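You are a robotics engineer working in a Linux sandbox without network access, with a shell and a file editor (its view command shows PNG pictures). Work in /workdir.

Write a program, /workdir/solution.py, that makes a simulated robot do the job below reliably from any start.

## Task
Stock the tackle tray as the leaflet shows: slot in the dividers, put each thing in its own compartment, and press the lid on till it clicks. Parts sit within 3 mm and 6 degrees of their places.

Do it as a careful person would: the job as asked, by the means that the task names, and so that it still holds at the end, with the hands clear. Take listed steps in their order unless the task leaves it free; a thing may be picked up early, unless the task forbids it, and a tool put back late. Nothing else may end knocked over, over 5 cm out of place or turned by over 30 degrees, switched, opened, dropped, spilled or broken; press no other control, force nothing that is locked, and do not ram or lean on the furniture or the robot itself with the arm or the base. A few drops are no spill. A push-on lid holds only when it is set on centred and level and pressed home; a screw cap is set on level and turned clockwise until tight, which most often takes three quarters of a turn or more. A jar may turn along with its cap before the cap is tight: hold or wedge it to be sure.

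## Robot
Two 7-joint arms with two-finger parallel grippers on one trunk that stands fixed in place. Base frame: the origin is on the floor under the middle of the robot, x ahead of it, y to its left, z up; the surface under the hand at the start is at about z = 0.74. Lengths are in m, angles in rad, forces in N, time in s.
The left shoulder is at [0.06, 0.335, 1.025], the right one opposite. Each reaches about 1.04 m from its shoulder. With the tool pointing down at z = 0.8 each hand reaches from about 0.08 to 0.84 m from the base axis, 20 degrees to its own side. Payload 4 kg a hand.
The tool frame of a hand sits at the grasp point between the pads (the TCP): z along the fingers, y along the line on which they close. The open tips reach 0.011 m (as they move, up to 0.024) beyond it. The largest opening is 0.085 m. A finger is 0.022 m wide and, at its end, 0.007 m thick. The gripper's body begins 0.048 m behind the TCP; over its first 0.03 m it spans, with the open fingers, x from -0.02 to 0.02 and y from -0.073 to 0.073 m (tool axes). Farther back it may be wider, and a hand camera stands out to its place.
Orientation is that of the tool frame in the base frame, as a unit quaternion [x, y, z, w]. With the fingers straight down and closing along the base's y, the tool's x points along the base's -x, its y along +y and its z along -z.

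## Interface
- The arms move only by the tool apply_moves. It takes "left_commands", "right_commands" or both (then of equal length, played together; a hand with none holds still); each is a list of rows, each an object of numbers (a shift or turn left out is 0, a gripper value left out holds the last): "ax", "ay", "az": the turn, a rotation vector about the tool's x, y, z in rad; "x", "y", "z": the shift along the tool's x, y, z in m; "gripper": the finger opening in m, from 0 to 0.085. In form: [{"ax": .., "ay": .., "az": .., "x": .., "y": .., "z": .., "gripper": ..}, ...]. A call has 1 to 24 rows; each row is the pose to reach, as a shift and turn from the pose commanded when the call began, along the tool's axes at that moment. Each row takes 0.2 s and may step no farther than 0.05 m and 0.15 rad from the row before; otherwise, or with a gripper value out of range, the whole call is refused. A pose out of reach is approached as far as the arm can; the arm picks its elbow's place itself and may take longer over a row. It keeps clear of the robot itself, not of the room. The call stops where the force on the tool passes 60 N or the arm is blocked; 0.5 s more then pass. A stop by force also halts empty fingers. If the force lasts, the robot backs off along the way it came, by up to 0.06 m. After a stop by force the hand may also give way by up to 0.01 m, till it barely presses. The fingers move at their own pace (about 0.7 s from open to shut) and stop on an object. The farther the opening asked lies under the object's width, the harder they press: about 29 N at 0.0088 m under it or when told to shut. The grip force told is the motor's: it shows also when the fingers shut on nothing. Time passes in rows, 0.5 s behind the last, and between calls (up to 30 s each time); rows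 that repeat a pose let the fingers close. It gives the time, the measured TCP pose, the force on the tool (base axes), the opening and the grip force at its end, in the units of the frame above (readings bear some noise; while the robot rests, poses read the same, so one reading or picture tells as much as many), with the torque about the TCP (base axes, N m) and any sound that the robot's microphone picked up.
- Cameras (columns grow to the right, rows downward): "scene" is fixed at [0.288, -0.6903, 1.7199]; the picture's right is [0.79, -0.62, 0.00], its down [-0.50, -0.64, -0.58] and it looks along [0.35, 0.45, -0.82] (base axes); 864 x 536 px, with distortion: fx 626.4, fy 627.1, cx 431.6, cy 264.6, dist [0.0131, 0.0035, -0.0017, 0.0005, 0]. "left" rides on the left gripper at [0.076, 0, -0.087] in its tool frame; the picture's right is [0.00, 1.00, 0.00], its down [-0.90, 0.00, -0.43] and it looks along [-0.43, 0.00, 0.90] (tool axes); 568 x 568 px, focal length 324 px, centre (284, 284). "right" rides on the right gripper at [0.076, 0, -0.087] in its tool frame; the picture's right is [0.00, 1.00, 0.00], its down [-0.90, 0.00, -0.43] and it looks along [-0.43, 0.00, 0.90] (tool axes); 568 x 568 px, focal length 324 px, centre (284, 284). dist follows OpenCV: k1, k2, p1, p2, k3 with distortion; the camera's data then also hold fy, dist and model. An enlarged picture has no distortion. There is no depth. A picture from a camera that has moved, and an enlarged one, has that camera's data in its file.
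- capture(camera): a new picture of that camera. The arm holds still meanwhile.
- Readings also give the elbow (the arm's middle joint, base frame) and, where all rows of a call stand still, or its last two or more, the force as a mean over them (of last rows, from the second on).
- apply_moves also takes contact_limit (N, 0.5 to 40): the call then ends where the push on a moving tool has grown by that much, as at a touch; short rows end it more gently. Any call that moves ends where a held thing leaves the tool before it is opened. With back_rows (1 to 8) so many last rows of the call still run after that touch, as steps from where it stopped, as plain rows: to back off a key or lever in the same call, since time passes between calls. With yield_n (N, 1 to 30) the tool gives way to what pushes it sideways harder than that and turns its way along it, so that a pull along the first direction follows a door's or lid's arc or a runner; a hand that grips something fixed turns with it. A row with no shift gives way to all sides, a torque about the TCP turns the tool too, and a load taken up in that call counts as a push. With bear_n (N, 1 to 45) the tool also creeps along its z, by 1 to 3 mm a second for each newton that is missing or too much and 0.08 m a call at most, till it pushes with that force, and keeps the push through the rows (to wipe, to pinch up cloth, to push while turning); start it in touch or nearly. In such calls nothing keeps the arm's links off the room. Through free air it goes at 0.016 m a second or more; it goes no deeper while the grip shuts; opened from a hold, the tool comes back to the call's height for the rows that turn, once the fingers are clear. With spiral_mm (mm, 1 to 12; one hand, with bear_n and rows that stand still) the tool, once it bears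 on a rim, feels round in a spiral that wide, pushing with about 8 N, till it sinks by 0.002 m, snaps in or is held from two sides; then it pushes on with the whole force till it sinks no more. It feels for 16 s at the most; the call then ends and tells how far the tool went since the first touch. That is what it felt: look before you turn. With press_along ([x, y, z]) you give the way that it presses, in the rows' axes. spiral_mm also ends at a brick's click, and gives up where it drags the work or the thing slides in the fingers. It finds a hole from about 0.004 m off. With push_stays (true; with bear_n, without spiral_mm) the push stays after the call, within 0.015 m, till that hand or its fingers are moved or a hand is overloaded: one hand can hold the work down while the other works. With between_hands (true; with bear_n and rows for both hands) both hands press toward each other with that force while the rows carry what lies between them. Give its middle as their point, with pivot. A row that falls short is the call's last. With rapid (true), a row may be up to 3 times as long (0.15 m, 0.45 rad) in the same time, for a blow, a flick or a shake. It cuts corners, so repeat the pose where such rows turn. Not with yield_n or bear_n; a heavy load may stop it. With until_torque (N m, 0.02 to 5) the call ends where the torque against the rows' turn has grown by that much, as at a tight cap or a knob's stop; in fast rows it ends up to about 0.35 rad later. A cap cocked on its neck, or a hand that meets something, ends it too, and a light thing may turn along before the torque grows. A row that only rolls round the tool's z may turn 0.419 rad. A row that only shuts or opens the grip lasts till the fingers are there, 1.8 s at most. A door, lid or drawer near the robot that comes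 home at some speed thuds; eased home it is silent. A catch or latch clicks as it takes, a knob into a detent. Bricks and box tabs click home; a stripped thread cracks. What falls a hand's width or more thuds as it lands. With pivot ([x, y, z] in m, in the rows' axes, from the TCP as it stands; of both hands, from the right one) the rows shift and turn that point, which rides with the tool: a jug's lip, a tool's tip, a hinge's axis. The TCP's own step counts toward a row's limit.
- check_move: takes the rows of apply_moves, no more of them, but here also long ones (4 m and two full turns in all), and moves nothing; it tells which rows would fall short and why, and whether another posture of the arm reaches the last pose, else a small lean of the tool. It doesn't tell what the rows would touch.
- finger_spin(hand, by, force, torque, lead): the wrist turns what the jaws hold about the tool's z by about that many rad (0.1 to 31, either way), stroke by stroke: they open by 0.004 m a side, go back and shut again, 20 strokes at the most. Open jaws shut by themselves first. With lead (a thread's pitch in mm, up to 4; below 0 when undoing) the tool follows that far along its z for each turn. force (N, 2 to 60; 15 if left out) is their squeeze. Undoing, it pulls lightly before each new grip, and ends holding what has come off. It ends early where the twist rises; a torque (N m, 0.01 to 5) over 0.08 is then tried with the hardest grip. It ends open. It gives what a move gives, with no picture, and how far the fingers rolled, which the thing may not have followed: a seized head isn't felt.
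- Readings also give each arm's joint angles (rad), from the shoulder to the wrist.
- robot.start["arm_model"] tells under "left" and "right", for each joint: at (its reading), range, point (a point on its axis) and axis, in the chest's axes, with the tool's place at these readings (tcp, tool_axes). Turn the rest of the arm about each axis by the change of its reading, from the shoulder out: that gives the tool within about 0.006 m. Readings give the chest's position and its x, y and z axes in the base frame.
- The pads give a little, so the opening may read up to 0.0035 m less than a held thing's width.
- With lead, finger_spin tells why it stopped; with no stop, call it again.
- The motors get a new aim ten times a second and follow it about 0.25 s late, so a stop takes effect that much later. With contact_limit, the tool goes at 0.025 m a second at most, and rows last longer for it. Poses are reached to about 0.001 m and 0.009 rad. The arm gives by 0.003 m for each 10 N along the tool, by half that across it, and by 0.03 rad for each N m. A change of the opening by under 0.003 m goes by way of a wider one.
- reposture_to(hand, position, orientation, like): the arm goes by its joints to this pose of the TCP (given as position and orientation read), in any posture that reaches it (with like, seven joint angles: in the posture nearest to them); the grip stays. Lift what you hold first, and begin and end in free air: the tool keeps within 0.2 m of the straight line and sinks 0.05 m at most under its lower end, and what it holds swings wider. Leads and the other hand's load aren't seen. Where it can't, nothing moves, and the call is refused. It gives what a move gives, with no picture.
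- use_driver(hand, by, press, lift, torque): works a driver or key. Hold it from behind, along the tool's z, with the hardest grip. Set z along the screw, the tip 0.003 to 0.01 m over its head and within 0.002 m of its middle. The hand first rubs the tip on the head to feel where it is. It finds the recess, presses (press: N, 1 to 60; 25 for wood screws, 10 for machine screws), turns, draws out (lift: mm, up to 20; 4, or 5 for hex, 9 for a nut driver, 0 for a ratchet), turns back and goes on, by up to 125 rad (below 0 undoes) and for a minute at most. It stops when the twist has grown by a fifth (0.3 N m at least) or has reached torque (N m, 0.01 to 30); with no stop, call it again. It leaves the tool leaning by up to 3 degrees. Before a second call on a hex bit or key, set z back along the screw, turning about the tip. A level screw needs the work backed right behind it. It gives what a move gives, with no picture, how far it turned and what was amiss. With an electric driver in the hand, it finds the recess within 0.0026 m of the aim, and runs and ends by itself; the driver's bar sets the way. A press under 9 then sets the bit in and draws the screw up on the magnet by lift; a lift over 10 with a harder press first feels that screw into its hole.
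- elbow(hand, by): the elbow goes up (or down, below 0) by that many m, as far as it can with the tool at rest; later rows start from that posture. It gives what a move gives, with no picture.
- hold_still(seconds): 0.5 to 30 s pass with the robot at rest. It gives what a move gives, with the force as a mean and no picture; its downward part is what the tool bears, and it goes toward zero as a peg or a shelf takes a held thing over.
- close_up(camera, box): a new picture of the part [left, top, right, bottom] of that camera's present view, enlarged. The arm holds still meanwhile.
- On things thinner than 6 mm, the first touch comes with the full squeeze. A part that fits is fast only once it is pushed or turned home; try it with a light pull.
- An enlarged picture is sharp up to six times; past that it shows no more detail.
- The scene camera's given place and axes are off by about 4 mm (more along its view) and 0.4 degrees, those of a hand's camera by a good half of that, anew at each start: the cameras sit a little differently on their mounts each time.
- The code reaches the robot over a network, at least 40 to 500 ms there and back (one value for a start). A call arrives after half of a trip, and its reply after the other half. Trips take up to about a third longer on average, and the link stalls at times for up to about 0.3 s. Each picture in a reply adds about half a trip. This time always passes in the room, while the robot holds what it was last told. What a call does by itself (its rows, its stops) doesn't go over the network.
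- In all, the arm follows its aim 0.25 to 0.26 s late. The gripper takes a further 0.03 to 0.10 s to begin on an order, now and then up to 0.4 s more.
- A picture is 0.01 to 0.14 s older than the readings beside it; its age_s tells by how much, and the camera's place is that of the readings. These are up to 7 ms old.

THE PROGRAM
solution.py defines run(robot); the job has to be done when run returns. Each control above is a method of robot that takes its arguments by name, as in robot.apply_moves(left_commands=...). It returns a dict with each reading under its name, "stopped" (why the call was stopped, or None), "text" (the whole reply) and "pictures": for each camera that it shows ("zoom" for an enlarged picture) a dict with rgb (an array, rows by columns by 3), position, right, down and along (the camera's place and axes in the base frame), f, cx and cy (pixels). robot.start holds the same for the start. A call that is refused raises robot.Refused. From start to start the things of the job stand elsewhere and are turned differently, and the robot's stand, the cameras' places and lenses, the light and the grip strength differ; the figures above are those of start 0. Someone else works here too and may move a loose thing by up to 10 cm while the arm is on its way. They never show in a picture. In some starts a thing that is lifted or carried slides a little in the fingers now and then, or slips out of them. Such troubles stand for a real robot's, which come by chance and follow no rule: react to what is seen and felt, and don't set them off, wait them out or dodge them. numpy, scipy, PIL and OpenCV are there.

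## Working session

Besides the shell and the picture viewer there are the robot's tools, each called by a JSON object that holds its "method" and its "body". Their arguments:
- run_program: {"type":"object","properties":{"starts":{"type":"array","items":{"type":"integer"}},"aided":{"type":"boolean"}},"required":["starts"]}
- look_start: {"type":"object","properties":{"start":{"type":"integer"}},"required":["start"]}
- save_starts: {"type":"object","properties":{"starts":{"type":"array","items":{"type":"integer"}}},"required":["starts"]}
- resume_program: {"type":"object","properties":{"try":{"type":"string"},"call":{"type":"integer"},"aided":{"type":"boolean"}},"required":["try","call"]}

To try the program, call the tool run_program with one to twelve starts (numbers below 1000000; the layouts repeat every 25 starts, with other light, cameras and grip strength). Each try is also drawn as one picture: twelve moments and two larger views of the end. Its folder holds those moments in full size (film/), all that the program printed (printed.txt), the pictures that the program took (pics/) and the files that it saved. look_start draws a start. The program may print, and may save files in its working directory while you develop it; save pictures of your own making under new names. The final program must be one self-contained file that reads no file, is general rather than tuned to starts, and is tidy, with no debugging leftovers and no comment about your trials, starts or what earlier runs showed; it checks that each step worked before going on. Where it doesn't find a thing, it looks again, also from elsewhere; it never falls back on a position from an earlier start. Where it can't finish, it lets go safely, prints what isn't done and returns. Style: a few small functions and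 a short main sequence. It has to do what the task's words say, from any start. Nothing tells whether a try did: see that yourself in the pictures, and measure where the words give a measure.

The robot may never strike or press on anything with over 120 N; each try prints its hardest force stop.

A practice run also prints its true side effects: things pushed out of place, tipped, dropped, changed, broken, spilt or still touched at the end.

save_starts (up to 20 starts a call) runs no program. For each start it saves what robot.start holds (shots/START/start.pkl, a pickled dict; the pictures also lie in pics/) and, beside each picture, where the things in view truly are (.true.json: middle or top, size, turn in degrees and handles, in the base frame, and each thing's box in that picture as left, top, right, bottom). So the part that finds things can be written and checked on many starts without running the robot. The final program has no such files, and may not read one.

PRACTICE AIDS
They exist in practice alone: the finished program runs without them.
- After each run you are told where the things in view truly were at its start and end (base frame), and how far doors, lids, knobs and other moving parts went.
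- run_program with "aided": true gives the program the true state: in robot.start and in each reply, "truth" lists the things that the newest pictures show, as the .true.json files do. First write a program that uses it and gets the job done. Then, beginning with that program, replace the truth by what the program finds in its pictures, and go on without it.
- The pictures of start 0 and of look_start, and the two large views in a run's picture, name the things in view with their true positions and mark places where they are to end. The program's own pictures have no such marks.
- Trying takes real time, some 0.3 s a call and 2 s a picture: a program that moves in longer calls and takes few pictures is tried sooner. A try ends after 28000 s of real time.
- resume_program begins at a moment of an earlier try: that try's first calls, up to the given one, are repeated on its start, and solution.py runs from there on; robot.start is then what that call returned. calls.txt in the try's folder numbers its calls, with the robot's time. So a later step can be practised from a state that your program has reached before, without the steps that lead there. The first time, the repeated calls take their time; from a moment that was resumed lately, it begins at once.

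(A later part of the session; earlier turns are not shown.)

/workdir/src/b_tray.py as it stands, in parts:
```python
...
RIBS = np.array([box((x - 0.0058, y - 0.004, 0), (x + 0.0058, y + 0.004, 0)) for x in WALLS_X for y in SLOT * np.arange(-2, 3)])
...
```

{"method": "run_program", "body": {"starts": [76,77,79,80,82,86,87,95,97,83,94,91]}}

```text
start 76: the program ran to its end; ended at 1955 s after 952 calls; force stops 0; side effects: none; picture: runs/021_start76/film.png
truly, at the start (base frame, m): divider middle [0.57, -0.054, 0.767], turned 0.0 degrees; divider middle [0.57, -0.09, 0.767], turned 0.0 degrees; divider middle [0.57, -0.126, 0.767], turned 0.0 degrees; divider middle [0.57, -0.162, 0.767], turned 0.0 degrees; divider middle [0.57, -0.198, 0.767], turned 0.0 degrees; divider middle [0.57, -0.234, 0.767], turned 0.0 degrees; divider middle [0.57, -0.27, 0.767], turned 0.0 degrees; divider middle [0.57, -0.306, 0.767], turned 0.0 degrees; blue minnow lure middle [0.852, 0.137, 0.758], turned 94.0 degrees; pink minnow lure middle [0.812, 0.041, 0.758], turned 157.0 degrees; red crankbait middle [0.671, 0.149, 0.759], turned 65.0 degrees; yellow crankbait middle [0.685, 0.035, 0.759], turned 0.0 degrees; green crankbait middle [0.919, 0.092, 0.749], turned 84.0 degrees; round bobber middle [0.564, 0.199, 0.766], turned -153.0 degrees; round bobber middle [0.551, 0.249, 0.756], turned 178.0 degrees; bell sinker middle [0.535, 0.004, 0.762], turned 165.0 degrees
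truly, at the end (base frame, m): divider middle [0.663, -0.089, 0.771], turned 0.0 degrees; divider middle [0.664, -0.134, 0.771], turned 0.0 degrees; divider middle [0.724, -0.133, 0.771], turned 1.0 degrees; divider middle [0.664, -0.178, 0.771], turned 0.0 degrees; divider middle [0.786, -0.177, 0.771], turned 0.0 degrees; divider middle [0.664, -0.223, 0.771], turned 0.0 degrees; divider middle [0.595, -0.257, 0.761], turned 0.0 degrees; divider middle [0.725, -0.223, 0.771], turned 1.0 degrees; blue minnow lure middle [0.784, -0.108, 0.762], turned -91.0 degrees; pink minnow lure middle [0.786, -0.244, 0.762], turned -90.0 degrees; red crankbait middle [0.725, -0.088, 0.763], turned -90.0 degrees; yellow crankbait middle [0.725, -0.177, 0.763], turned -91.0 degrees; green crankbait middle [0.725, -0.266, 0.763], turned -89.0 degrees; round bobber middle [0.663, -0.111, 0.77], turned 73.0 degrees; round bobber middle [0.662, -0.067, 0.77], turned 29.0 degrees; bell sinker middle [0.663, -0.157, 0.766], turned 91.0 degrees

start 77: the program ran to its end; ended at 2502 s after 1157 calls; force stops 0; side effects: none; picture: runs/021_start77/film.png
truly, at the start (base frame, m): divider middle [0.57, -0.104, 0.767], turned 0.0 degrees; divider middle [0.57, -0.14, 0.767], turned 0.0 degrees; divider middle [0.57, -0.176, 0.767], turned 0.0 degrees; divider middle [0.57, -0.212, 0.767], turned 0.0 degrees; divider middle [0.57, -0.248, 0.767], turned 0.0 degrees; divider middle [0.57, -0.284, 0.767], turned 0.0 degrees; divider middle [0.57, -0.32, 0.767], turned 0.0 degrees; divider middle [0.57, -0.356, 0.767], turned 0.0 degrees; blue minnow lure middle [0.874, 0.081, 0.755], turned -163.0 degrees; pink minnow lure middle [0.813, -0.025, 0.758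], turned 8.0 degrees; red crankbait middle [0.619, 0.213, 0.749], turned 61.0 degrees; yellow crankbait middle [0.532, -0.048, 0.759], turned 168.0 degrees; green crankbait middle [0.608, -0.055, 0.759], turned 78.0 degrees; round bobber middle [0.619, 0.051, 0.766], turned 85.0 degrees; round bobber middle [0.81, 0.035, 0.766], turned -64.0 degrees; bell sinker middle [0.913, 0.027, 0.752], turned 52.0 degrees
truly, at the end (base frame, m): divider middle [0.634, -0.14, 0.771], turned 3.0 degrees; divider middle [0.638, -0.185, 0.771], turned 3.0 degrees; divider middle [0.697, -0.181, 0.771], turned 3.0 degrees; divider middle [0.639, -0.229, 0.771], turned 3.0 degrees; divider middle [0.76, -0.224, 0.771], turned 3.0 degrees; divider middle [0.644, -0.319, 0.771], turned 3.0 degrees; divider middle [0.642, -0.274, 0.771], turned 3.0 degrees; divider middle [0.702, -0.271, 0.771], turned 3.0 degrees; blue minnow lure middle [0.757, -0.154, 0.762], turned -88.0 degrees; pink minnow lure middle [0.766, -0.288, 0.762], turned -88.0 degrees; red crankbait middle [0.696, -0.136, 0.763], turned -87.0 degrees; yellow crankbait middle [0.699, -0.225, 0.763], turned -87.0 degrees; green crankbait middle [0.706, -0.315, 0.763], turned -85.0 degrees; round bobber middle [0.636, -0.164, 0.77], turned -17.0 degrees; round bobber middle [0.634, -0.118, 0.77], turned -166.0 degrees; bell sinker middle [0.64, -0.253, 0.766], turned -58.0 degrees

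start 79: the program ran to its end; ended at 2739 s after 1183 calls; force stops 0; side effects: none; picture: runs/021_start79/film.png
truly, at the start (base frame, m): divider middle [0.57, -0.104, 0.767], turned 0.0 degrees; divider middle [0.57, -0.14, 0.767], turned 0.0 degrees; divider middle [0.57, -0.176, 0.767], turned 0.0 degrees; divider middle [0.57, -0.212, 0.767], turned 0.0 degrees; divider middle [0.57, -0.248, 0.767], turned 0.0 degrees; divider middle [0.57, -0.284, 0.767], turned 0.0 degrees; divider middle [0.57, -0.32, 0.767], turned 0.0 degrees; divider middle [0.57, -0.356, 0.767], turned 0.0 degrees; blue minnow lure middle [0.893, 0.121, 0.747], turned 92.0 degrees; pink minnow lure middle [0.774, -0.003, 0.758], turned 93.0 degrees; red crankbait middle [0.772, 0.135, 0.759], turned 64.0 degrees; yellow crankbait middle [0.673, 0.069, 0.759], turned 103.0 degrees; green crankbait middle [0.676, 0.15, 0.759], turned 58.0 degrees; round bobber middle [0.849, 0.002, 0.766], turned 95.0 degrees; round bobber middle [0.517, 0.054, 0.766], turned -112.0 degrees; bell sinker middle [0.741, 0.196, 0.752], turned 8.0 degrees
truly, at the end (base frame, m): divider middle [0.674, -0.139, 0.771], turned -1.0 degrees; divider middle [0.673, -0.183, 0.771], turned -1.0 degrees; divider middle [0.734, -0.185, 0.771], turned -1.0 degrees; divider middle [0.673, -0.229, 0.771], turned -1.0 degrees; divider middle [0.794, -0.23, 0.771], turned -1.0 degrees; divider middle [0.672, -0.274, 0.771], turned -1.0 degrees; divider middle [0.732, -0.274, 0.771], turned -1.0 degrees; blue minnow lure middle [0.599, -0.015, 0.757], turned -105.0 degrees; pink minnow lure middle [0.793, -0.296, 0.762], turned -92.0 degrees; red crankbait middle [0.735, -0.139,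 0.763], turned -91.0 degrees; yellow crankbait middle [0.734, -0.228, 0.763], turned -90.0 degrees; round bobber middle [0.673, -0.161, 0.77], turned -100.0 degrees; round bobber middle [0.672, -0.116, 0.77], turned 127.0 degrees; bell sinker middle [0.673, -0.251, 0.766], turned -72.0 degrees; bell sinker middle [0.672, -0.207, 0.766], turned 103.0 degrees; tray lid middle [0.65, -0.556, 0.763], turned 172.0 degrees

start 80: the program ran to its end; ended at 1615 s after 759 calls; force stops 0; side effects: none; picture: runs/021_start80/film.png
truly, at the start (base frame, m): divider middle [0.52, 0.046, 0.767], turned 0.0 degrees; divider middle [0.52, 0.01, 0.767], turned 0.0 degrees; divider middle [0.52, -0.026, 0.767], turned 0.0 degrees; divider middle [0.52, -0.062, 0.767], turned 0.0 degrees; divider middle [0.52, -0.098, 0.767], turned 0.0 degrees; divider middle [0.52, -0.134, 0.767], turned 0.0 degrees; divider middle [0.52, -0.17, 0.767], turned 0.0 degrees; divider middle [0.52, -0.206, 0.767], turned 0.0 degrees; blue minnow lure middle [0.763, 0.166, 0.758], turned 85.0 degrees; pink minnow lure middle [0.662, 0.182, 0.758], turned -9.0 degrees; red crankbait middle [0.723, 0.305, 0.759], turned -62.0 degrees; yellow crankbait middle [0.865, 0.186, 0.749], turned 83.0 degrees; green crankbait middle [0.631, 0.352, 0.749], turned -151.0 degrees; round bobber middle [0.713, 0.094, 0.766], turned -23.0 degrees; round bobber middle [0.462, 0.095, 0.766], turned -79.0 degrees; bell sinker middle [0.462, 0.001, 0.762], turned -178.0 degrees
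truly, at the end (base frame, m): divider middle [0.616, 0.005, 0.771], turned 0.0 degrees; divider middle [0.617, -0.039, 0.771], turned 0.0 degrees; divider middle [0.678, -0.04, 0.771], turned 0.0 degrees; divider middle [0.617, -0.084, 0.771], turned 0.0 degrees; divider middle [0.738, -0.085, 0.771], turned 0.0 degrees; divider middle [0.617, -0.13, 0.771], turned 0.0 degrees; divider middle [0.617, -0.174, 0.771], turned -180.0 degrees; divider middle [0.677, -0.129, 0.771], turned 0.0 degrees; blue minnow lure middle [0.739, -0.015, 0.762], turned -90.0 degrees; pink minnow lure middle [0.739, -0.152, 0.762], turned -91.0 degrees; red crankbait middle [0.678, 0.005, 0.763], turned -90.0 degrees; yellow crankbait middle [0.677, -0.084, 0.763], turned -90.0 degrees; green crankbait middle [0.677, -0.173, 0.763], turned -89.0 degrees; round bobber middle [0.616, 0.028, 0.77], turned 99.0 degrees; round bobber middle [0.616, -0.018, 0.77], turned 12.0 degrees; bell sinker middle [0.616, -0.062, 0.766], turned 63.0 degrees

start 82: the program ran to its end; ended at 1636 s after 781 calls; force stops 0; side effects: none; picture: runs/021_start82/film.png
truly, at the start (base frame, m): divider middle [0.47, 0.046, 0.767], turned 0.0 degrees; divider middle [0.47, 0.01, 0.767], turned 0.0 degrees; divider middle [0.47, -0.026, 0.767], turned 0.0 degrees; divider middle [0.47, -0.062, 0.767], turned 0.0 degrees; divider middle [0.47, -0.098, 0.767], turned 0.0 degrees; divider middle [0.47, -0.134, 0.767], turned 0.0 degrees; divider middle [0.47, -0.17, 0.767], turned 0.0 degrees; divider middle [0.47, -0.206, 0.767], turned 0.0 degrees; blue minnow lure middle [0.481, 0.366, 0.748], turned 122.0 degrees; pink minnow lure middle [0.695, 0.167, 0.758], turned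 -136.0 degrees; red crankbait middle [0.664, 0.316, 0.759], turned 57.0 degrees; yellow crankbait middle [0.425, 0.169, 0.759], turned -70.0 degrees; green crankbait middle [0.58, 0.102, 0.759], turned 2.0 degrees; round bobber middle [0.562, 0.222, 0.766], turned -47.0 degrees; round bobber middle [0.506, 0.085, 0.766], turned -24.0 degrees; bell sinker middle [0.458, 0.081, 0.762], turned -56.0 degrees
truly, at the end (base frame, m): divider middle [0.572, 0.007, 0.771], turned 0.0 degrees; divider middle [0.572, -0.037, 0.771], turned 0.0 degrees; divider middle [0.633, -0.037, 0.771], turned 0.0 degrees; divider middle [0.573, -0.083, 0.771], turned 0.0 degrees; divider middle [0.694, -0.081, 0.771], turned 0.0 degrees; divider middle [0.572, -0.127, 0.771], turned 0.0 degrees; divider middle [0.634, -0.127, 0.771], turned 0.0 degrees; divider middle [0.572, -0.172, 0.771], turned -180.0 degrees; blue minnow lure middle [0.694, -0.012, 0.762], turned -90.0 degrees; pink minnow lure middle [0.696, -0.148, 0.762], turned -90.0 degrees; red crankbait middle [0.633, 0.009, 0.763], turned -90.0 degrees; yellow crankbait middle [0.633, -0.081, 0.763], turned -89.0 degrees; green crankbait middle [0.634, -0.17, 0.763], turned -89.0 degrees; round bobber middle [0.573, 0.03, 0.77], turned 59.0 degrees; round bobber middle [0.572, -0.015, 0.77], turned 141.0 degrees; bell sinker middle [0.573, -0.104, 0.766], turned 140.0 degrees

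start 86: the program ran to its end; ended at 2150 s after 1137 calls; force stops 0; side effects: none; picture: runs/021_start86/film.png
truly, at the start (base frame, m): divider middle [0.52, -0.004, 0.767], turned 0.0 degrees; divider middle [0.52, -0.04, 0.767], turned 0.0 degrees; divider middle [0.52, -0.076, 0.767], turned 0.0 degrees; divider middle [0.52, -0.112, 0.767], turned 0.0 degrees; divider middle [0.52, -0.148, 0.767], turned 0.0 degrees; divider middle [0.52, -0.184, 0.767], turned 0.0 degrees; divider middle [0.52, -0.22, 0.767], turned 0.0 degrees; divider middle [0.52, -0.256, 0.767], turned 0.0 degrees; blue minnow lure middle [0.831, 0.114, 0.753], turned 154.0 degrees; pink minnow lure middle [0.639, 0.294, 0.748], turned -157.0 degrees; red crankbait middle [0.502, 0.307, 0.749], turned 46.0 degrees; yellow crankbait middle [0.711, 0.169, 0.759], turned 96.0 degrees; green crankbait middle [0.519, 0.087, 0.759], turned -170.0 degrees; round bobber middle [0.447, 0.316, 0.753], turned -69.0 degrees; round bobber middle [0.438, -0.014, 0.754], turned 94.0 degrees; bell sinker middle [0.772, 0.056, 0.762], turned 81.0 degrees
truly, at the end (base frame, m): divider middle [0.635, 0.066, 0.751], turned -90.0 degrees; divider middle [0.624, -0.034, 0.771], turned 0.0 degrees; divider middle [0.625, -0.08, 0.771], turned 0.0 degrees; divider middle [0.685, -0.079, 0.771], turned 0.0 degrees; divider middle [0.625, -0.124, 0.771], turned 1.0 degrees; divider middle [0.746, -0.124, 0.771], turned 0.0 degrees; divider middle [0.625, -0.169, 0.771], turned 0.0 degrees; divider middle [0.685, -0.169, 0.771], turned 0.0 degrees; blue minnow lure middle [0.746, -0.055, 0.762], turned -90.0 degrees; pink minnow lure middle [0.747, -0.19, 0.762], turned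 -90.0 degrees; red crankbait middle [0.685, -0.034, 0.763], turned -89.0 degrees; yellow crankbait middle [0.687, -0.125, 0.763], turned -91.0 degrees; green crankbait middle [0.686, -0.213, 0.763], turned -89.0 degrees; round bobber middle [0.625, -0.012, 0.77], turned 78.0 degrees; round bobber middle [0.625, -0.056, 0.77], turned 7.0 degrees; bell sinker middle [0.625, -0.146, 0.766], turned 38.0 degrees

start 87: the program ran to its end; ended at 2342 s after 1149 calls; force stops 0; side effects: none; picture: runs/021_start87/film.png
truly, at the start (base frame, m): divider middle [0.47, -0.004, 0.767], turned 0.0 degrees; divider middle [0.47, -0.04, 0.767], turned 0.0 degrees; divider middle [0.47, -0.076, 0.767], turned 0.0 degrees; divider middle [0.47, -0.112, 0.767], turned 0.0 degrees; divider middle [0.47, -0.148, 0.767], turned 0.0 degrees; divider middle [0.47, -0.184, 0.767], turned 0.0 degrees; divider middle [0.47, -0.22, 0.767], turned 0.0 degrees; divider middle [0.47, -0.256, 0.767], turned 0.0 degrees; blue minnow lure middle [0.72, 0.148, 0.758], turned -90.0 degrees; pink minnow lure middle [0.783, 0.227, 0.748], turned -67.0 degrees; red crankbait middle [0.81, 0.134, 0.749], turned -175.0 degrees; yellow crankbait middle [0.659, 0.107, 0.759], turned 111.0 degrees; green crankbait middle [0.427, 0.283, 0.749], turned -7.0 degrees; round bobber middle [0.584, 0.135, 0.766], turned -29.0 degrees; round bobber middle [0.63, 0.263, 0.766], turned 155.0 degrees; bell sinker middle [0.497, 0.317, 0.752], turned 101.0 degrees
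truly, at the end (base frame, m): divider middle [0.569, -0.038, 0.771], turned 0.0 degrees; divider middle [0.57, -0.082, 0.771], turned 0.0 degrees; divider middle [0.63, -0.082, 0.771], turned 0.0 degrees; divider middle [0.569, -0.127, 0.771], turned 0.0 degrees; divider middle [0.691, -0.127, 0.771], turned 0.0 degrees; divider middle [0.57, -0.172, 0.771], turned 0.0 degrees; divider middle [0.461, -0.225, 0.763], turned 0.0 degrees; divider middle [0.461, -0.255, 0.767], turned 0.0 degrees; blue minnow lure middle [0.69, -0.057, 0.762], turned -90.0 degrees; pink minnow lure middle [0.69, -0.193, 0.762], turned -90.0 degrees; red crankbait middle [0.63, -0.037, 0.763], turned -89.0 degrees; yellow crankbait middle [0.631, -0.126, 0.763], turned -91.0 degrees; green crankbait middle [0.63, -0.216, 0.763], turned -89.0 degrees; round bobber middle [0.57, -0.015, 0.77], turned 46.0 degrees; round bobber middle [0.57, -0.059, 0.77], turned -145.0 degrees; bell sinker middle [0.571, -0.105, 0.766], turned -170.0 degrees

start 95: the program ran to its end; ended at 1702 s after 862 calls; force stops 0; side effects: none; picture: runs/021_start95/film.png
truly, at the start (base frame, m): divider middle [0.52, 0.046, 0.767], turned 0.0 degrees; divider middle [0.52, 0.01, 0.767], turned 0.0 degrees; divider middle [0.52, -0.026, 0.767], turned 0.0 degrees; divider middle [0.52, -0.062, 0.767], turned 0.0 degrees; divider middle [0.52, -0.098, 0.767], turned 0.0 degrees; divider middle [0.52, -0.134, 0.767], turned 0.0 degrees; divider middle [0.52, -0.17, 0.767], turned 0.0 degrees; divider middle [0.52, -0.206, 0.767], turned 0.0 degrees; blue minnow lure middle [0.446, 0.147, 0.748], turned -93.0 degrees; pink minnow lure middle [0.817, 0.198, 0.756], turned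 157.0 degrees; red crankbait middle [0.586, 0.11, 0.759], turned -149.0 degrees; yellow crankbait middle [0.463, -0.05, 0.759], turned 84.0 degrees; green crankbait middle [0.669, 0.291, 0.759], turned 98.0 degrees; round bobber middle [0.513, 0.133, 0.766], turned -87.0 degrees; round bobber middle [0.621, 0.183, 0.766], turned -11.0 degrees; bell sinker middle [0.577, 0.213, 0.762], turned 28.0 degrees
truly, at the end (base frame, m): divider middle [0.615, 0.005, 0.771], turned 1.0 degrees; divider middle [0.615, -0.04, 0.771], turned 1.0 degrees; divider middle [0.676, -0.039, 0.771], turned 1.0 degrees; divider middle [0.616, -0.085, 0.771], turned 1.0 degrees; divider middle [0.554, -0.129, 0.759], turned -8.0 degrees; divider middle [0.737, -0.083, 0.771], turned 1.0 degrees; divider middle [0.616, -0.13, 0.771], turned 1.0 degrees; divider middle [0.677, -0.129, 0.771], turned 1.0 degrees; blue minnow lure middle [0.736, -0.015, 0.762], turned -89.0 degrees; pink minnow lure middle [0.738, -0.148, 0.762], turned -89.0 degrees; red crankbait middle [0.674, 0.007, 0.763], turned -89.0 degrees; yellow crankbait middle [0.675, -0.084, 0.763], turned -89.0 degrees; green crankbait middle [0.678, -0.174, 0.763], turned -88.0 degrees; round bobber middle [0.614, -0.016, 0.77], turned 4.0 degrees; round bobber middle [0.614, 0.028, 0.77], turned 65.0 degrees; bell sinker middle [0.617, -0.108, 0.766], turned -136.0 degrees

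start 97: the program ran to its end; ended at 1941 s after 1037 calls; force stops 0; side effects: none; picture: runs/021_start97/film.png
truly, at the start (base frame, m): divider middle [0.47, -0.104, 0.767], turned 0.0 degrees; divider middle [0.47, -0.14, 0.767], turned 0.0 degrees; divider middle [0.47, -0.176, 0.767], turned 0.0 degrees; divider middle [0.47, -0.212, 0.767], turned 0.0 degrees; divider middle [0.47, -0.248, 0.767], turned 0.0 degrees; divider middle [0.47, -0.284, 0.767], turned 0.0 degrees; divider middle [0.47, -0.32, 0.767], turned 0.0 degrees; divider middle [0.47, -0.356, 0.767], turned 0.0 degrees; blue minnow lure middle [0.793, 0.014, 0.751], turned -158.0 degrees; pink minnow lure middle [0.635, -0.026, 0.758], turned 135.0 degrees; red crankbait middle [0.715, 0.159, 0.759], turned -81.0 degrees; yellow crankbait middle [0.597, 0.138, 0.759], turned 121.0 degrees; green crankbait middle [0.52, 0.118, 0.759], turned -17.0 degrees; round bobber middle [0.662, 0.1, 0.766], turned -36.0 degrees; round bobber middle [0.418, -0.051, 0.766], turned 83.0 degrees; bell sinker middle [0.785, 0.099, 0.752], turned -27.0 degrees
truly, at the end (base frame, m): divider middle [0.574, -0.141, 0.771], turned -1.0 degrees; divider middle [0.573, -0.186, 0.771], turned -1.0 degrees; divider middle [0.572, -0.32, 0.771], turned -1.0 degrees; divider middle [0.573, -0.231, 0.773], turned -1.0 degrees; divider middle [0.694, -0.232, 0.771], turned 0.0 degrees; divider middle [0.572, -0.276, 0.771], turned -1.0 degrees; divider middle [0.633, -0.276, 0.771], turned 0.0 degrees; blue minnow lure middle [0.694, -0.163, 0.762], turned -90.0 degrees; pink minnow lure middle [0.693, -0.299, 0.762], turned -91.0 degrees; red crankbait middle [0.634, -0.141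, 0.763], turned -91.0 degrees; yellow crankbait middle [0.632, -0.229, 0.763], turned -91.0 degrees; green crankbait middle [0.634, -0.319, 0.763], turned -89.0 degrees; round bobber middle [0.573, -0.118, 0.77], turned -6.0 degrees; round bobber middle [0.572, -0.164, 0.77], turned -54.0 degrees; bell sinker middle [0.572, -0.253, 0.766], turned 53.0 degrees; bell sinker middle [0.574, -0.209, 0.768], turned -69.0 degrees

start 83: the program ran to its end; ended at 1249 s after 536 calls; force stops 0; side effects: swivel pot on the floor; picture: runs/021_start83/film.png
truly, at the start (base frame, m): divider middle [0.52, -0.004, 0.767], turned 0.0 degrees; divider middle [0.52, -0.04, 0.767], turned 0.0 degrees; divider middle [0.52, -0.076, 0.767], turned 0.0 degrees; divider middle [0.52, -0.112, 0.767], turned 0.0 degrees; divider middle [0.52, -0.148, 0.767], turned 0.0 degrees; divider middle [0.52, -0.184, 0.767], turned 0.0 degrees; divider middle [0.52, -0.22, 0.767], turned 0.0 degrees; divider middle [0.52, -0.256, 0.767], turned 0.0 degrees; blue minnow lure middle [0.744, 0.098, 0.758], turned 17.0 degrees; pink minnow lure middle [0.548, 0.312, 0.748], turned 27.0 degrees; red crankbait middle [0.549, 0.09, 0.759], turned 13.0 degrees; yellow crankbait middle [0.572, 0.211, 0.759], turned -28.0 degrees; green crankbait middle [0.638, 0.274, 0.758], turned -90.0 degrees; round bobber middle [0.647, 0.131, 0.766], turned 124.0 degrees; round bobber middle [0.536, 0.146, 0.766], turned 149.0 degrees; bell sinker middle [0.707, 0.253, 0.762], turned -102.0 degrees
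truly, at the end (base frame, m): divider middle [0.612, -0.033, 0.771], turned -1.0 degrees; divider middle [0.611, -0.079, 0.771], turned -1.0 degrees; divider middle [0.671, -0.08, 0.771], turned -1.0 degrees; divider middle [0.538, -0.116, 0.758], turned -52.0 degrees; divider middle [0.609, -0.123, 0.771], turned -1.0 degrees; divider middle [0.73, -0.126, 0.771], turned -1.0 degrees; divider middle [0.608, -0.168, 0.771], turned -2.0 degrees; divider middle [0.668, -0.17, 0.771], turned -1.0 degrees; blue minnow lure middle [0.73, 0.099, 0.758], turned 15.0 degrees; pink minnow lure middle [0.548, 0.312, 0.748], turned 27.0 degrees; red crankbait middle [0.534, 0.098, 0.759], turned 11.0 degrees; yellow crankbait middle [0.561, 0.218, 0.759], turned -30.0 degrees; green crankbait middle [0.641, 0.295, 0.752], turned -84.0 degrees; round bobber middle [0.634, 0.136, 0.766], turned 122.0 degrees; round bobber middle [0.523, 0.155, 0.766], turned 147.0 degrees; bell sinker middle [0.698, 0.256, 0.762], turned -104.0 degrees

start 94: the program ran to its end; ended at 1498 s after 794 calls; force stops 0; side effects: none; picture: runs/021_start94/film.png
truly, at the start (base frame, m): divider middle [0.52, -0.054, 0.767], turned 0.0 degrees; divider middle [0.52, -0.09, 0.767], turned 0.0 degrees; divider middle [0.52, -0.126, 0.767], turned 0.0 degrees; divider middle [0.52, -0.162, 0.767], turned 0.0 degrees; divider middle [0.52, -0.198, 0.767], turned 0.0 degrees; divider middle [0.52, -0.234, 0.767], turned 0.0 degrees; divider middle [0.52, -0.27, 0.767], turned 0.0 degrees; divider middle [0.52, -0.306, 0.767], turned 0.0 degrees; blue minnow lure middle [0.697, 0.016, 0.758], turned 31.0 degrees; pink minnow lure middle [0.848, 0.157, 0.748], turned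 -60.0 degrees; red crankbait middle [0.584, 0.076, 0.759], turned -6.0 degrees; yellow crankbait middle [0.556, 0.252, 0.749], turned 102.0 degrees; green crankbait middle [0.672, 0.258, 0.749], turned -22.0 degrees; round bobber middle [0.783, 0.049, 0.766], turned 170.0 degrees; round bobber middle [0.78, 0.209, 0.766], turned 28.0 degrees; bell sinker middle [0.432, 0.12, 0.749], turned 120.0 degrees
truly, at the end (base frame, m): divider middle [0.623, -0.087, 0.771], turned 0.0 degrees; divider middle [0.543, -0.077, 0.761], turned 0.0 degrees; divider middle [0.623, -0.132, 0.771], turned 0.0 degrees; divider middle [0.684, -0.132, 0.771], turned 0.0 degrees; divider middle [0.623, -0.177, 0.771], turned 0.0 degrees; divider middle [0.744, -0.178, 0.771], turned 0.0 degrees; divider middle [0.623, -0.221, 0.771], turned 0.0 degrees; divider middle [0.683, -0.222, 0.771], turned 0.0 degrees; blue minnow lure middle [0.744, -0.109, 0.762], turned -90.0 degrees; pink minnow lure middle [0.744, -0.244, 0.762], turned -91.0 degrees; red crankbait middle [0.684, -0.087, 0.763], turned -91.0 degrees; yellow crankbait middle [0.682, -0.177, 0.763], turned -89.0 degrees; green crankbait middle [0.682, -0.265, 0.763], turned -90.0 degrees; round bobber middle [0.623, -0.11, 0.77], turned 95.0 degrees; round bobber middle [0.623, -0.065, 0.77], turned -92.0 degrees; bell sinker middle [0.622, -0.199, 0.766], turned 13.0 degrees

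start 91: the program ran to its end; ended at 1913 s after 856 calls; force stops 0; side effects: none; picture: runs/021_start91/film.png
truly, at the start (base frame, m): divider middle [0.52, -0.154, 0.767], turned 0.0 degrees; divider middle [0.52, -0.19, 0.767], turned 0.0 degrees; divider middle [0.52, -0.226, 0.767], turned 0.0 degrees; divider middle [0.52, -0.262, 0.767], turned 0.0 degrees; divider middle [0.52, -0.298, 0.767], turned 0.0 degrees; divider middle [0.52, -0.334, 0.767], turned 0.0 degrees; divider middle [0.52, -0.37, 0.767], turned 0.0 degrees; divider middle [0.52, -0.406, 0.767], turned 0.0 degrees; blue minnow lure middle [0.67, 0.09, 0.758], turned 94.0 degrees; pink minnow lure middle [0.732, -0.091, 0.758], turned -30.0 degrees; red crankbait middle [0.496, -0.06, 0.759], turned -160.0 degrees; yellow crankbait middle [0.561, 0.168, 0.749], turned -158.0 degrees; green crankbait middle [0.829, 0.0, 0.749], turned -117.0 degrees; round bobber middle [0.737, 0.137, 0.756], turned -163.0 degrees; round bobber middle [0.48, 0.143, 0.754], turned 22.0 degrees; bell sinker middle [0.604, 0.115, 0.762], turned -179.0 degrees
truly, at the end (base frame, m): divider middle [0.625, -0.35, 0.755], turned 1.0 degrees; divider middle [0.623, -0.193, 0.771], turned 1.0 degrees; divider middle [0.623, -0.237, 0.771], turned 0.0 degrees; divider middle [0.684, -0.236, 0.771], turned 1.0 degrees; divider middle [0.624, -0.282, 0.771], turned 1.0 degrees; divider middle [0.745, -0.28, 0.771], turned 1.0 degrees; divider middle [0.625, -0.326, 0.771], turned 1.0 degrees; divider middle [0.685, -0.326, 0.771], turned 1.0 degrees; blue minnow lure middle [0.739, 0.207, 0.76], turned 67.0 degrees; pink minnow lure middle [0.746, -0.346, 0.762], turned -90.0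 degrees; red crankbait middle [0.683, -0.191, 0.763], turned -89.0 degrees; yellow crankbait middle [0.685, -0.28, 0.763], turned -89.0 degrees; green crankbait middle [0.641, -0.03, 0.759], turned 161.0 degrees; round bobber middle [0.623, -0.17, 0.77], turned -78.0 degrees; round bobber middle [0.624, -0.215, 0.77], turned -157.0 degrees; bell sinker middle [0.625, -0.305, 0.766], turned 76.0 degrees
```

```bash
cd /workdir; mkdir -p bak/021 && cp src/*.py bak/021/; cat > sm.sh <<'E'
#!/bin/bash
for d in runs/$1*; do echo "== ${d#runs/}"; awk '/^[a-z]/{n=$1" "$2" "$3} /Trouble|Traceback|Error|ABORT|END|Not done|stocked|BLOCKED|HEARD|DROP|REPOSTURE/{print n": "$0}' $d/out.txt | sed 's/ at \[.*\] t / t /; s/  */ /g; s/ cpu.*//' | cut -c1-140; done
E
chmod +x sm.sh; ./sm.sh 021
```

```text
== 021_start76
divider 0 -1: DROP 7 [25. 15. 60.]
divider 0 -1: Trouble: let fall. t 248.6
divider -1 -2: Trouble: the fallen divider had to be drawn into the clear. t 395.3
divider -1 -2: Trouble: the fallen divider had to be drawn into the clear. t 448.9
divider -1 -2: Trouble: the fallen divider had to be drawn into the clear. t 505.5
divider -1 -2: Trouble: the fallen divider had to be drawn into the clear. t 560.3
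split shot pot: Trouble: the split shot pot has moved. t 692.1
second sinker 27: Trouble: what was held slipped out. t 1519.5
lid : HEARD ['heard: snap'] 1943.3
lid : The tray is stocked and its lid has clicked on.
lid : END wall 3114
== 021_start77
divider -1 0: Trouble: what was held slipped out. t 166.2
divider -1 -1: DROP 7 [ 35. -12. 60.]
divider -1 -1: Trouble: let fall. t 263.4
divider 0 -1: Trouble: what was held slipped out. t 330.0
divider -1 -2: Trouble: the fallen divider had to be drawn into the clear. t 490.2
divider -1 -2: Trouble: the fallen divider had to be drawn into the clear. t 559.2
split shot pot: Trouble: what was held slipped out. t 910.0
second sinker 12: HEARD ['heard: thud'] 1075.2
second sinker 12: Trouble: what was held slipped out. t 1075.2
yellow crankbait 12: Trouble: what was held slipped out. t 1536.4
yellow crankbait inf: REPOSTURE left [-1.353, 0.876, -1.524, 1.602, -2.271, -1.518, 2.354]
lid : HEARD ['heard: snap'] 2487.9
lid : The tray is stocked and its lid has clicked on.
lid : END wall 3920
== 021_start79
divider 1 0: DROP 5 [ 0. 8. 60.]
divider 1 0: Trouble: let fall. t 228.3
divider 0 -1: Trouble: what was held slipped out. t 339.9
split shot pot: Trouble: what was held slipped out. t 645.0
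second sinker 12: Trouble: what was held slipped out. t 839.2
blue minnow inf: Not done: the blue minnow and the lid.
blue minnow inf: END wall 4156
== 021_start80
divider 0 -1: DROP 7 [ 0. 8. 60.]
divider 0 -1: Trouble: let fall. t 293.1
divider -1 -2: BLOCKED [-4.4 -0.22 36.86] []
lid : HEARD ['heard: snap'] 1602.0
lid : The tray is stocked and its lid has clicked on.
lid : END wall 2839
== 021_start82
divider -1 -2: DROP 8 [ 35. -12. 60.]
divider -1 -2: Trouble: let fall. t 331.9
lid : HEARD ['heard: snap'] 1622.6
lid : The tray is stocked and its lid has clicked on.
lid : END wall 2769
== 021_start83
divider -1 0: DROP 4 [45. 18. 60.]
divider -1 0: Trouble: let fall. t 185.3
divider -1 -2: HEARD ['heard: thud'] 452.3
divider -1 -2: HEARD ['heard: thud'] 453.9
divider -1 -2: Trouble: the fallen divider had to be drawn into the clear. t 459.9
divider -1 -2: Trouble: the fallen divider had to be drawn into the clear. t 554.0
divider -1 -2: Trouble: the fallen divider had to be drawn into the clear. t 646.9
divider -1 -2: Trouble: the fallen divider had to be drawn into the clear. t 735.7
swivel pot 12: ABORT
swivel pot 12: END wall 2046
== 021_start86
divider -1 2: DROP 1 [45. 18. 60.]
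divider -1 2: Trouble: let fall. t 61.9
divider -1 -2: Trouble: the fallen divider had to be drawn into the clear. t 386.3
divider -1 -2: Trouble: the fallen divider had to be drawn into the clear. t 440.4
divider -1 -2: Trouble: the fallen divider had to be drawn into the clear. t 498.2
divider -1 -2: Trouble: the fallen divider had to be drawn into the clear. t 552.5
yellow crankbait 12: Trouble: the yellow crankbait has moved. t 1219.0
pink minnow 12: Trouble: the fingers took no proper hold. t 1355.8
pink minnow 12: Trouble: what was held slipped out. t 1356.8
pink minnow 27: Trouble: what was held slipped out. t 1538.2
pink minnow 27: Trouble: the fingers took no proper hold. t 1575.8
pink minnow 27: Trouble: what was held slipped out. t 1576.8
pink minnow 27: Trouble: the fingers took no proper hold. t 1615.8
pink minnow 27: Trouble: what was held slipped out. t 1616.9
lid : HEARD ['heard: snap'] 2139.6
lid : The tray is stocked and its lid has clicked on.
lid : END wall 3617
== 021_start87
divider 1 0: BLOCKED [-2.25 1.33 35.87] []
divider 0 -1: DROP 7 [ 0. 8. 60.]
divider 0 -1: Trouble: let fall. t 295.4
divider 0 -1: Trouble: the divider is not in the fingers. t 418.4
divider 0 -1: Trouble: the divider is not in the fingers. t 490.8
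divider 0 -1: Trouble: the divider is not in the fingers. t 567.7
divider -1 -2: Trouble: the divider is not in the fingers. t 642.3
divider -1 -2: Trouble: the divider is not in the fingers. t 717.2
divider -1 -2: Trouble: the divider is not in the fingers. t 794.4
divider -1 -2: Trouble: the divider is not in the fingers. t 867.3
green crankbait 12: Trouble: the fingers took no proper hold. t 1577.5
green crankbait 12: Trouble: what was held slipped out. t 1578.7
green crankbait 27: Trouble: the fingers took no proper hold. t 1927.6
green crankbait 27: Trouble: what was held slipped out. t 1928.8
lid : HEARD ['heard: snap'] 2329.1
lid : The tray is stocked and its lid has clicked on.
lid : END wall 3738
== 021_start91
divider -1 2: DROP 1 [ 0. 8. 60.]
divider -1 2: Trouble: let fall. t 77.3
divider -1 2: Trouble: the divider is not in the fingers. t 112.0
divider 1 0: Trouble: what was held slipped out. t 278.9
divider -1 -2: Trouble: the fallen divider had to be drawn into the clear. t 508.2
divider -1 -2: Trouble: the divider does not stand in its slot. t 613.2
divider -1 -2: Trouble: no divider was found. t 667.0
divider -1 -2: Trouble: no divider was found. t 723.0
first bobber 12: Trouble: the tray is not where it was. t 1079.0
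yellow crankbait 12: Trouble: the yellow crankbait has moved. t 1216.4
blue minnow 12: Trouble: what was held slipped out. t 1586.9
green crankbait 27: Trouble: what was held slipped out. t 1738.9
green crankbait inf: Trouble: what was held slipped out. t 1869.0
green crankbait inf: Trouble: the green crankbait has moved. t 1912.2
green crankbait inf: ABORT
green crankbait inf: END wall 3235
== 021_start94
divider -1 1: DROP 2 [25. 15. 60.]
divider -1 1: Trouble: let fall. t 93.9
divider -1 -2: Trouble: the fallen divider had to be drawn into the clear. t 377.4
divider -1 -2: Trouble: the fallen divider had to be drawn into the clear. t 433.6
divider -1 -2: Trouble: the fallen divider had to be drawn into the clear. t 491.1
divider -1 -2: Trouble: the fallen divider had to be drawn into the clear. t 547.2
lid : HEARD ['heard: snap'] 1485.3
lid : The tray is stocked and its lid has clicked on.
lid : END wall 2540
== 021_start95
divider 1 0: DROP 5 [ 35. -12. 60.]
divider 1 0: Trouble: let fall. t 195.4
divider -1 -2: Trouble: the fallen divider had to be drawn into the clear. t 438.1
divider -1 -2: Trouble: the fallen divider had to be drawn into the clear. t 529.9
divider -1 -2: Trouble: no divider was found. t 601.0
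divider -1 -2: Trouble: no divider was found. t 685.2
lid : HEARD ['heard: snap'] 1688.4
lid : The tray is stocked and its lid has clicked on.
lid : END wall 3042
== 021_start97
divider 0 1: DROP 3 [ 0. 8. 60.]
divider 0 1: Trouble: let fall. t 122.1
divider 0 1: Trouble: what was held slipped out. t 149.8
divider 0 1: Trouble: what was held slipped out. t 179.3
divider 0 1: Trouble: the divider is not in the fingers. t 208.9
divider 1 0: BLOCKED [-2.8 0.53 34.26] []
second bobber 12: Trouble: the second bobber has moved. t 791.6
yellow crankbait 12: Trouble: what was held slipped out. t 1040.4
blue minnow inf: REPOSTURE right [-0.105, 0.396, 0.686, 1.662, 2.876, -1.18, -2.864]
first sinker 12: Trouble: the fingers met something. t 1616.7
lid : Trouble: what was held slipped out. t 1875.1
lid : HEARD ['heard: snap'] 1929.2
lid : The tray is stocked and its lid has clicked on.
lid : END wall 3290
```

```bash
cd /workdir && cat > th.sh <<'E'
#!/bin/bash
# th.sh run name
sed 's/ wall .*//; s/  */ /g; s/\[ /[/g; s/ \]/]/g; s/\. / /g; s/\.\]/]/g' runs/$1/out.txt | awk -v n="$2" '/^[a-z]/{p=index($0,n)==1} p' | grep -v "${3:-released\|sighted\|plan\|RIBS}" | cut -c1-165
E
chmod +x th.sh; ./th.sh 021_start79 "blue minnow"
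```

```text
blue minnow 12 0 t 1624
 inspect left [185, 186] [893 123.3 747.3] [-120.73 115.31 -17.09] tilt 163 moved [2.42 0.35 -9.27] [0.82 1.11 0.8 1.06]
blue minnow 27 0 t 1644
 inspect left [187, 188] [892.4 123.3 748.3] [-121.01 115.26 -16.37] tilt 164 moved [-0.57 0.03 0.91] [0.77 1.09 0.8 1.11]
blue minnow inf 0 t 1658
 inspect left [189, 190] [892.6 123.6 748.3] [-119.37 113.04 -19] tilt 160 moved [0.15 0.3 0.05] [0.8 1.1 0.77 1.09]
 move left 57.1 0.045 pick [887 130 767] [-57 -3 -46] put [596 -29 775] [45 14 -57]
 track [191] [-0.1 0.26 -0.62 -0.2 0.74 0.37] [0.86 0.98]
 took 18.3 [0.73 -0.06 -0.48 0.81 -0.26 -5.71] [0.5 0.1 2.3]
 staged [0.79 1.24 0.5] [-0.7 0.7 0.2] 17.4
blue minnow inf 1 t 1705
 inspect right [192, 193] [602.5 -14 757.1] [-156.62 -61.52 1.48] tilt 168 moved [0.05 1.86 -1.4] [1 1.05 1.06 0.89]
 move right 49.3 0.033 pick [604 -9 778] [43 -9 0] put [609 -18 778] [75 14 0]
 track [194] [-0.18 0.07 -0.16 0.19 -0.4 -0.14] [0.88 0.96]
 took 17.2 [1.92 1.41 0.57 -0.66 -4.57 -5.17] [-0.3 -0.2 -0.1]
 staged [-0.75 -0.13 -0.51] [-1 -0.4 0.5] 17.2
blue minnow inf 2 t 1752
 inspect right [195, 196] [598.6 -22.4 758.4] [-136.45 -102.83 6.78] tilt 170 moved [-2.98 0.15 0.17] [1.04 0.9 0.99 1.03]
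 move left 50.2 0.045 pick [596 -18 778] [-106 11 0] put [608 -16 778] [-75 -11 0]
 track [197] [0.34 1.03 0.14 -0.04 -0.37 -0.11] [0.91 0.93]
 took 17.1 [-0.5 0.37 -0.35 2.4 3.81 -4.09] [0.2 0.4 0.3]
 staged [-0.54 0.18 1.37] [-0.3 0.2 0] 17.1
blue minnow inf 3 t 1798
 inspect right [198, 199] [601.4 -21.8 759.2] [-105.82 -136.89 15.65] tilt 168 moved [-3.08 -0.58 0.01] [0.96 1.03 0.98 1.01]
 move left 51.1 0.027 pick [596 -19 779] [-75 14 0] put [608 -16 779] [-75 -11 0]
 track [200] [-0.55 -0.69 0.1 -0.13 0.9 0.02] [0.89 0.97]
 took 16.8 [-0.59 0.35 -0.36 -1.69 3.8 2.24] [0.3 0.3 0.1]
 staged [0.96 -0.22 1.61] [-0.5 0.4 0.2] 16.8
blue minnow inf 4 t 1855
 inspect right [201, 202] [602.6 -22.1 757] [-103.97 -135.88 9.89] tilt 169 moved [-3.21 -0.43 -2.86] [0.99 1.03 0.98 0.99]
 move left 55.5 0.045 pick [599 -19 778] [-75 9 0] put [608 -16 778] [-75 -11 0]
 track [203] [-0.13 -0.27 0.46 0.02 0.1 -0.03] [0.93 0.98]
 took 16.9 [0.59 1.17 -0.69 -1.08 -2.74 8.54] [1.3 -0.1 0.1]
 staged [0.26 0.48 0.44] [-0.2 -0.9 0.9] 16.9
blue minnow inf 5 t 1906
 inspect right [204, 205] [603.2 -21.1 758.3] [-103.36 -135.41 17.85] tilt 165 moved [-1.55 -0.94 0.5] [1 1 0.99 1.01]
 move right 54.4 0.033 pick [599 -18 779] [105 -11 0] put [608 -17 779] [90 11 0]
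 track [206] [-0.28 0.17 -0.01 -0.11 -0.04 -0.05] [0.91 0.99]
 took 16.7 [1.99 1.19 1.68 -1.27 -2.97 1.92] [1 -0.7 -0.1]
 staged [0.15 -1.74 -0.92] [0.5 0.7 0.1] 16.7
blue minnow inf 6 t 1946
 inspect right [207, 208] [600.8 -24.1 758.5] [-118.82 -117.51 19.96] tilt 162 moved [-3.47 0.46 -0.75] [1 0.96 0.99 1.01]
 move right 55.8 0.045 pick [597 -20 778] [90 -11 0] put [609 -18 778] [75 14 0]
 track [209] [-0.58 -0.47 0.28 0.59 0.62 0.14] [0.82 1]
 took 17.2 [0.57 -2.24 0.8 1.67 6.92 -5.14] [1 0.4 0.3]
 staged [2.15 -0.93 -0.4] [1.2 0.6 0.6] 17.2
blue minnow inf 7 t 1985
 inspect right [210, 211] [602.5 -21.8 758.7] [-136.21 -104.07 9.45] tilt 170 moved [-2.39 0.49 -0.52] [1.04 0.92 0.95 1.05]
 move right 59.2 0.045 pick [600 -17 778] [75 -11 0] put [608 -17 778] [90 11 0]
 track [212] [-0.02 -0.57 0.16 0.05 0.31 0.01] [0.81 0.93]
 took 17.1 [-0.46 0.41 0.32 2.92 0.31 3.38] [0.3 0.1 0.1]
 staged [0.15 0.86 1.15] [0.5 0.8 0.7] 17.1
blue minnow inf 8 t 2030
 inspect right [213, 214] [601.5 -20 757.8] [-118.67 -119.1 12.7] tilt 166 moved [-2.56 -0.44 -2.07] [1.01 0.96 1 1.02]
 move left 61.6 0.033 pick [599 -16 778] [-90 9 0] put [608 -16 778] [-75 -11 0]
 track [215] [-0.49 0.59 0.13 -0.03 0.21 0.59] [0.92 0.96]
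 took 16.7 [-2.23 0.22 -0.99 -4.16 1.52 2.04] [-0.2 0.9 0]
 staged [0.86 -0.12 1.81] [0.1 -0.4 0.9] 17.2
blue minnow inf 9 t 2073
 inspect right [216, 217] [604 -23.9 757.6] [-101.8 -135.41 15.92] tilt 165 moved [-2.18 -0.61 -1.58] [0.98 1.03 0.97 1.02]
 move left 63.4 0.045 pick [600 -21 778] [-74 11 0] put [608 -16 779] [-75 -11 0]
 track [218] [-0.52 -0.29 0.66 0.01 0.57 0.9] [0.95 0.98]
 took 17.4 [1.12 1.3 -0.95 3.55 -3.19 -2.28] [0.5 0.4 0.8]
 staged [1.06 0.78 0.78] [0.4 -0.6 0.9] 17.4
blue minnow 12 0 t 2244
 inspect right [239, 240] [603 -20 758.9] [-104.81 -135.68 9.14] tilt 170 moved [-2.24 -0.81 0.6] [0.98 1.04 0.98 0.96]
blue minnow 27 0 t 2262
 inspect right [241, 242] [602.8 -19.3 757.7] [-105.96 -135.07 16.2] tilt 167 moved [-0.26 0.74 -1.17] [0.98 1.02 1 1.01]
blue minnow inf 0 t 2276
 inspect right [243, 244] [602.9 -20 757.6] [-101.48 -133.58 19.7] tilt 163 moved [0.14 -0.7 -0.13] [0.97 1.02 0.97 1.02]
 move left 64.2 0.045 pick [599 -17 778] [-75 11 0] put [608 -16 779] [-75 -11 0]
 track [245] [-0.4 -0.24 0.55 -0 0.01 1.67] [0.95 0.97]
 took 17.3 [-1.41 -1.6 -0.36 -0.84 -3.17 -1.23] [-0.3 -0.4 1.2]
 staged [-0.84 -0.22 0.65] [0.2 0 0.7] 17.3
blue minnow inf 1 t 2324
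 inspect right [246, 247] [601.1 -22.4 758.8] [-106.98 -134.63 20.38] tilt 165 moved [-3.15 0.2 -0.06] [0.98 0.96 0.97 1.03]
 move right 67.4 0.045 pick [597 -19 778] [103 -11 -0] put [609 -18 778] [75 14 0]
 track [248] [-0.43 0.48 -0.98 -0.08 -0.03 0.31] [0.88 0.92]
 took 16.8 [0.6 -0.17 -0.11 -1.11 0.41 1.21] [0.4 -0.4 -0.2]
 staged [0.75 -0.43 0.56] [-0.4 -0.1 0.1] 16.8
blue minnow inf 2 t 2366
 inspect right [249, 250] [600.6 -21.2 758.4] [-136.78 -104.57 8.26] tilt 171 moved [-2.7 0.48 -1.26] [1.03 0.9 0.97 1.04]
 move left 69.7 0.033 pick [599 -17 778] [-105 9 0] put [608 -16 777] [-75 -11 0]
 track [251] [0.08 0.39 0.39 0 0.1 0.01] [0.92 0.97]
 took 16.7 [-0.75 -0.94 -1.73 2.95 0.67 -4.1] [0 -0.3 2.2]
 staged [0.36 -0.12 2.71] [0.6 -0.2 0.5] 16.7
blue minnow inf 3 t 2411
 inspect right [252, 253] [603.7 -22.3 758.1] [-101.85 -133.33 21.23] tilt 162 moved [-1.57 -0.41 -1.18] [0.98 1.02 0.99 1]
 move right 69.5 0.033 pick [599 -19 779] [-75 11 -0] put [608 -17 779] [-90 -11 0]
 track [254] [0.36 -0.63 -0.14 -0.31 0.44 1.06] [0.93 0.98]
 took 17.3 [-1.35 1.74 -0.14 -0.1 1.01 -0.38] [0.4 0.3 -0.3]
 staged [1.45 0.36 -0.07] [0 0.7 0.7] 17.3
blue minnow inf 4 t 2458
 inspect right [255, 256] [602.3 -21.4 757.3] [-118.15 -118.08 17.31] tilt 163 moved [-2.83 0.44 -1.12] [0.98 1.01 1.02 0.97]
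 move right 72.3 0.045 pick [599 -17 778] [90 -11 0] put [608 -17 779] [90 11 0]
 track [257] [-0.51 -0.22 0.47 0.42 0.04 -0.36] [0.85 0.99]
 took 17.2 [-0.19 -0.1 1.13 0.24 0.92 6.11] [0.5 -0.7 1.8]
 staged [-0.65 0.46 -1.25] [-0.3 0.1 1] 17.2
blue minnow inf 5 t 2493
 inspect right [258, 259] [600.2 -20.8 758.7] [-123.08 -121.13 13.75] tilt 169 moved [-3.15 -0.43 0.29] [0.99 0.96 0.98 1.02]
 move right 75.9 0.033 pick [598 -17 778] [89 -9 0] put [609 -18 777] [75 14 0]
 track [260] [-0.17 0.96 0.38 -0.11 0.27 -0.51] [0.86 1.02]
 took 17.1 [0.33 0.41 0.62 4.16 -0.34 -1.72] [1 0.2 1.4]
 staged [0.75 -1.03 0.31] [0.1 -0.2 0.9] 17.1
blue minnow inf 6 t 2536
 inspect right [261, 262] [601.3 -21.1 758.3] [-136.54 -104.1 10.12] tilt 170 moved [-2.43 1.01 -1.26] [1.03 0.93 0.96 1.05]
 move left 77.6 0.045 pick [599 -16 778] [-105 11 0] put [608 -16 778] [-75 -11 0]
 track [263] [-0.64 0.47 0.24 0.09 0.21 0.33] [0.92 0.95]
 took 17.1 [2.11 0.48 -0.37 1.03 7.16 -1.39] [-0.3 1 0.9]
 staged [0.86 0.68 0.83] [0.2 0.4 0.4] 17.1
blue minnow inf 7 t 2579
 inspect right [264, 265] [603.4 -18.9 758.9] [-105.03 -135.7 13.84] tilt 168 moved [-1.73 -0.76 -0.03] [0.96 1.03 1 0.98]
 move left 78.8 0.045 pick [599 -16 778] [-76 11 0] put [608 -16 778] [-75 -11 0]
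 track [266] [-0.34 -0.11 0.32 -0.22 -0.49 -0.23] [0.9 0.98]
 took 17.0 [0.51 -0.25 -0.33 -5.58 9.22 2.24] [-0.2 0.4 0.8]
 staged [0.76 0.48 1.5] [-0.5 0 -0.4] 17.0
blue minnow inf 8 t 2637
 inspect right [267, 268] [602.9 -20.1 757.8] [-105.83 -137.4 13.44] tilt 169 moved [-2.69 -0.31 -1.76] [0.96 1.01 0.98 1.04]
 move left 81.7 0.045 pick [599 -17 778] [-75 11 0] put [608 -16 779] [-75 -11 0]
 track [269] [-0.63 -0.59 0.58 0.33 -0.4 -0.16] [0.93 0.98]
 took 17.3 [0.01 0.71 -2.15 -2.17 -5.34 3.21] [-1.1 0.1 0.4]
 staged [0.06 0.38 2.25] [-0.6 -0.7 0.6] 17.3
blue minnow inf 9 t 2690
 inspect right [270, 271] [603.6 -21.4 757.4] [-105.27 -136.2 15.93] tilt 167 moved [-1.02 -0.56 -1.21] [0.97 1.02 1.01 1.02]
 move right 83.8 0.045 pick [599 -18 778] [105 -11 0] put [609 -18 779] [75 14 0]
 track [272] [-0.57 0.01 -0.25 0.04 0.08 -0.17] [0.91 0.98]
 took 16.7 [-1.25 0.36 0.92 0.34 -2.69 -1.94] [-0.1 -0.5 -1.1]
 staged [-0.25 1.07 -1.04] [0.2 0.5 0.4] 16.7
Not done: the blue minnow and the lid.
END
```

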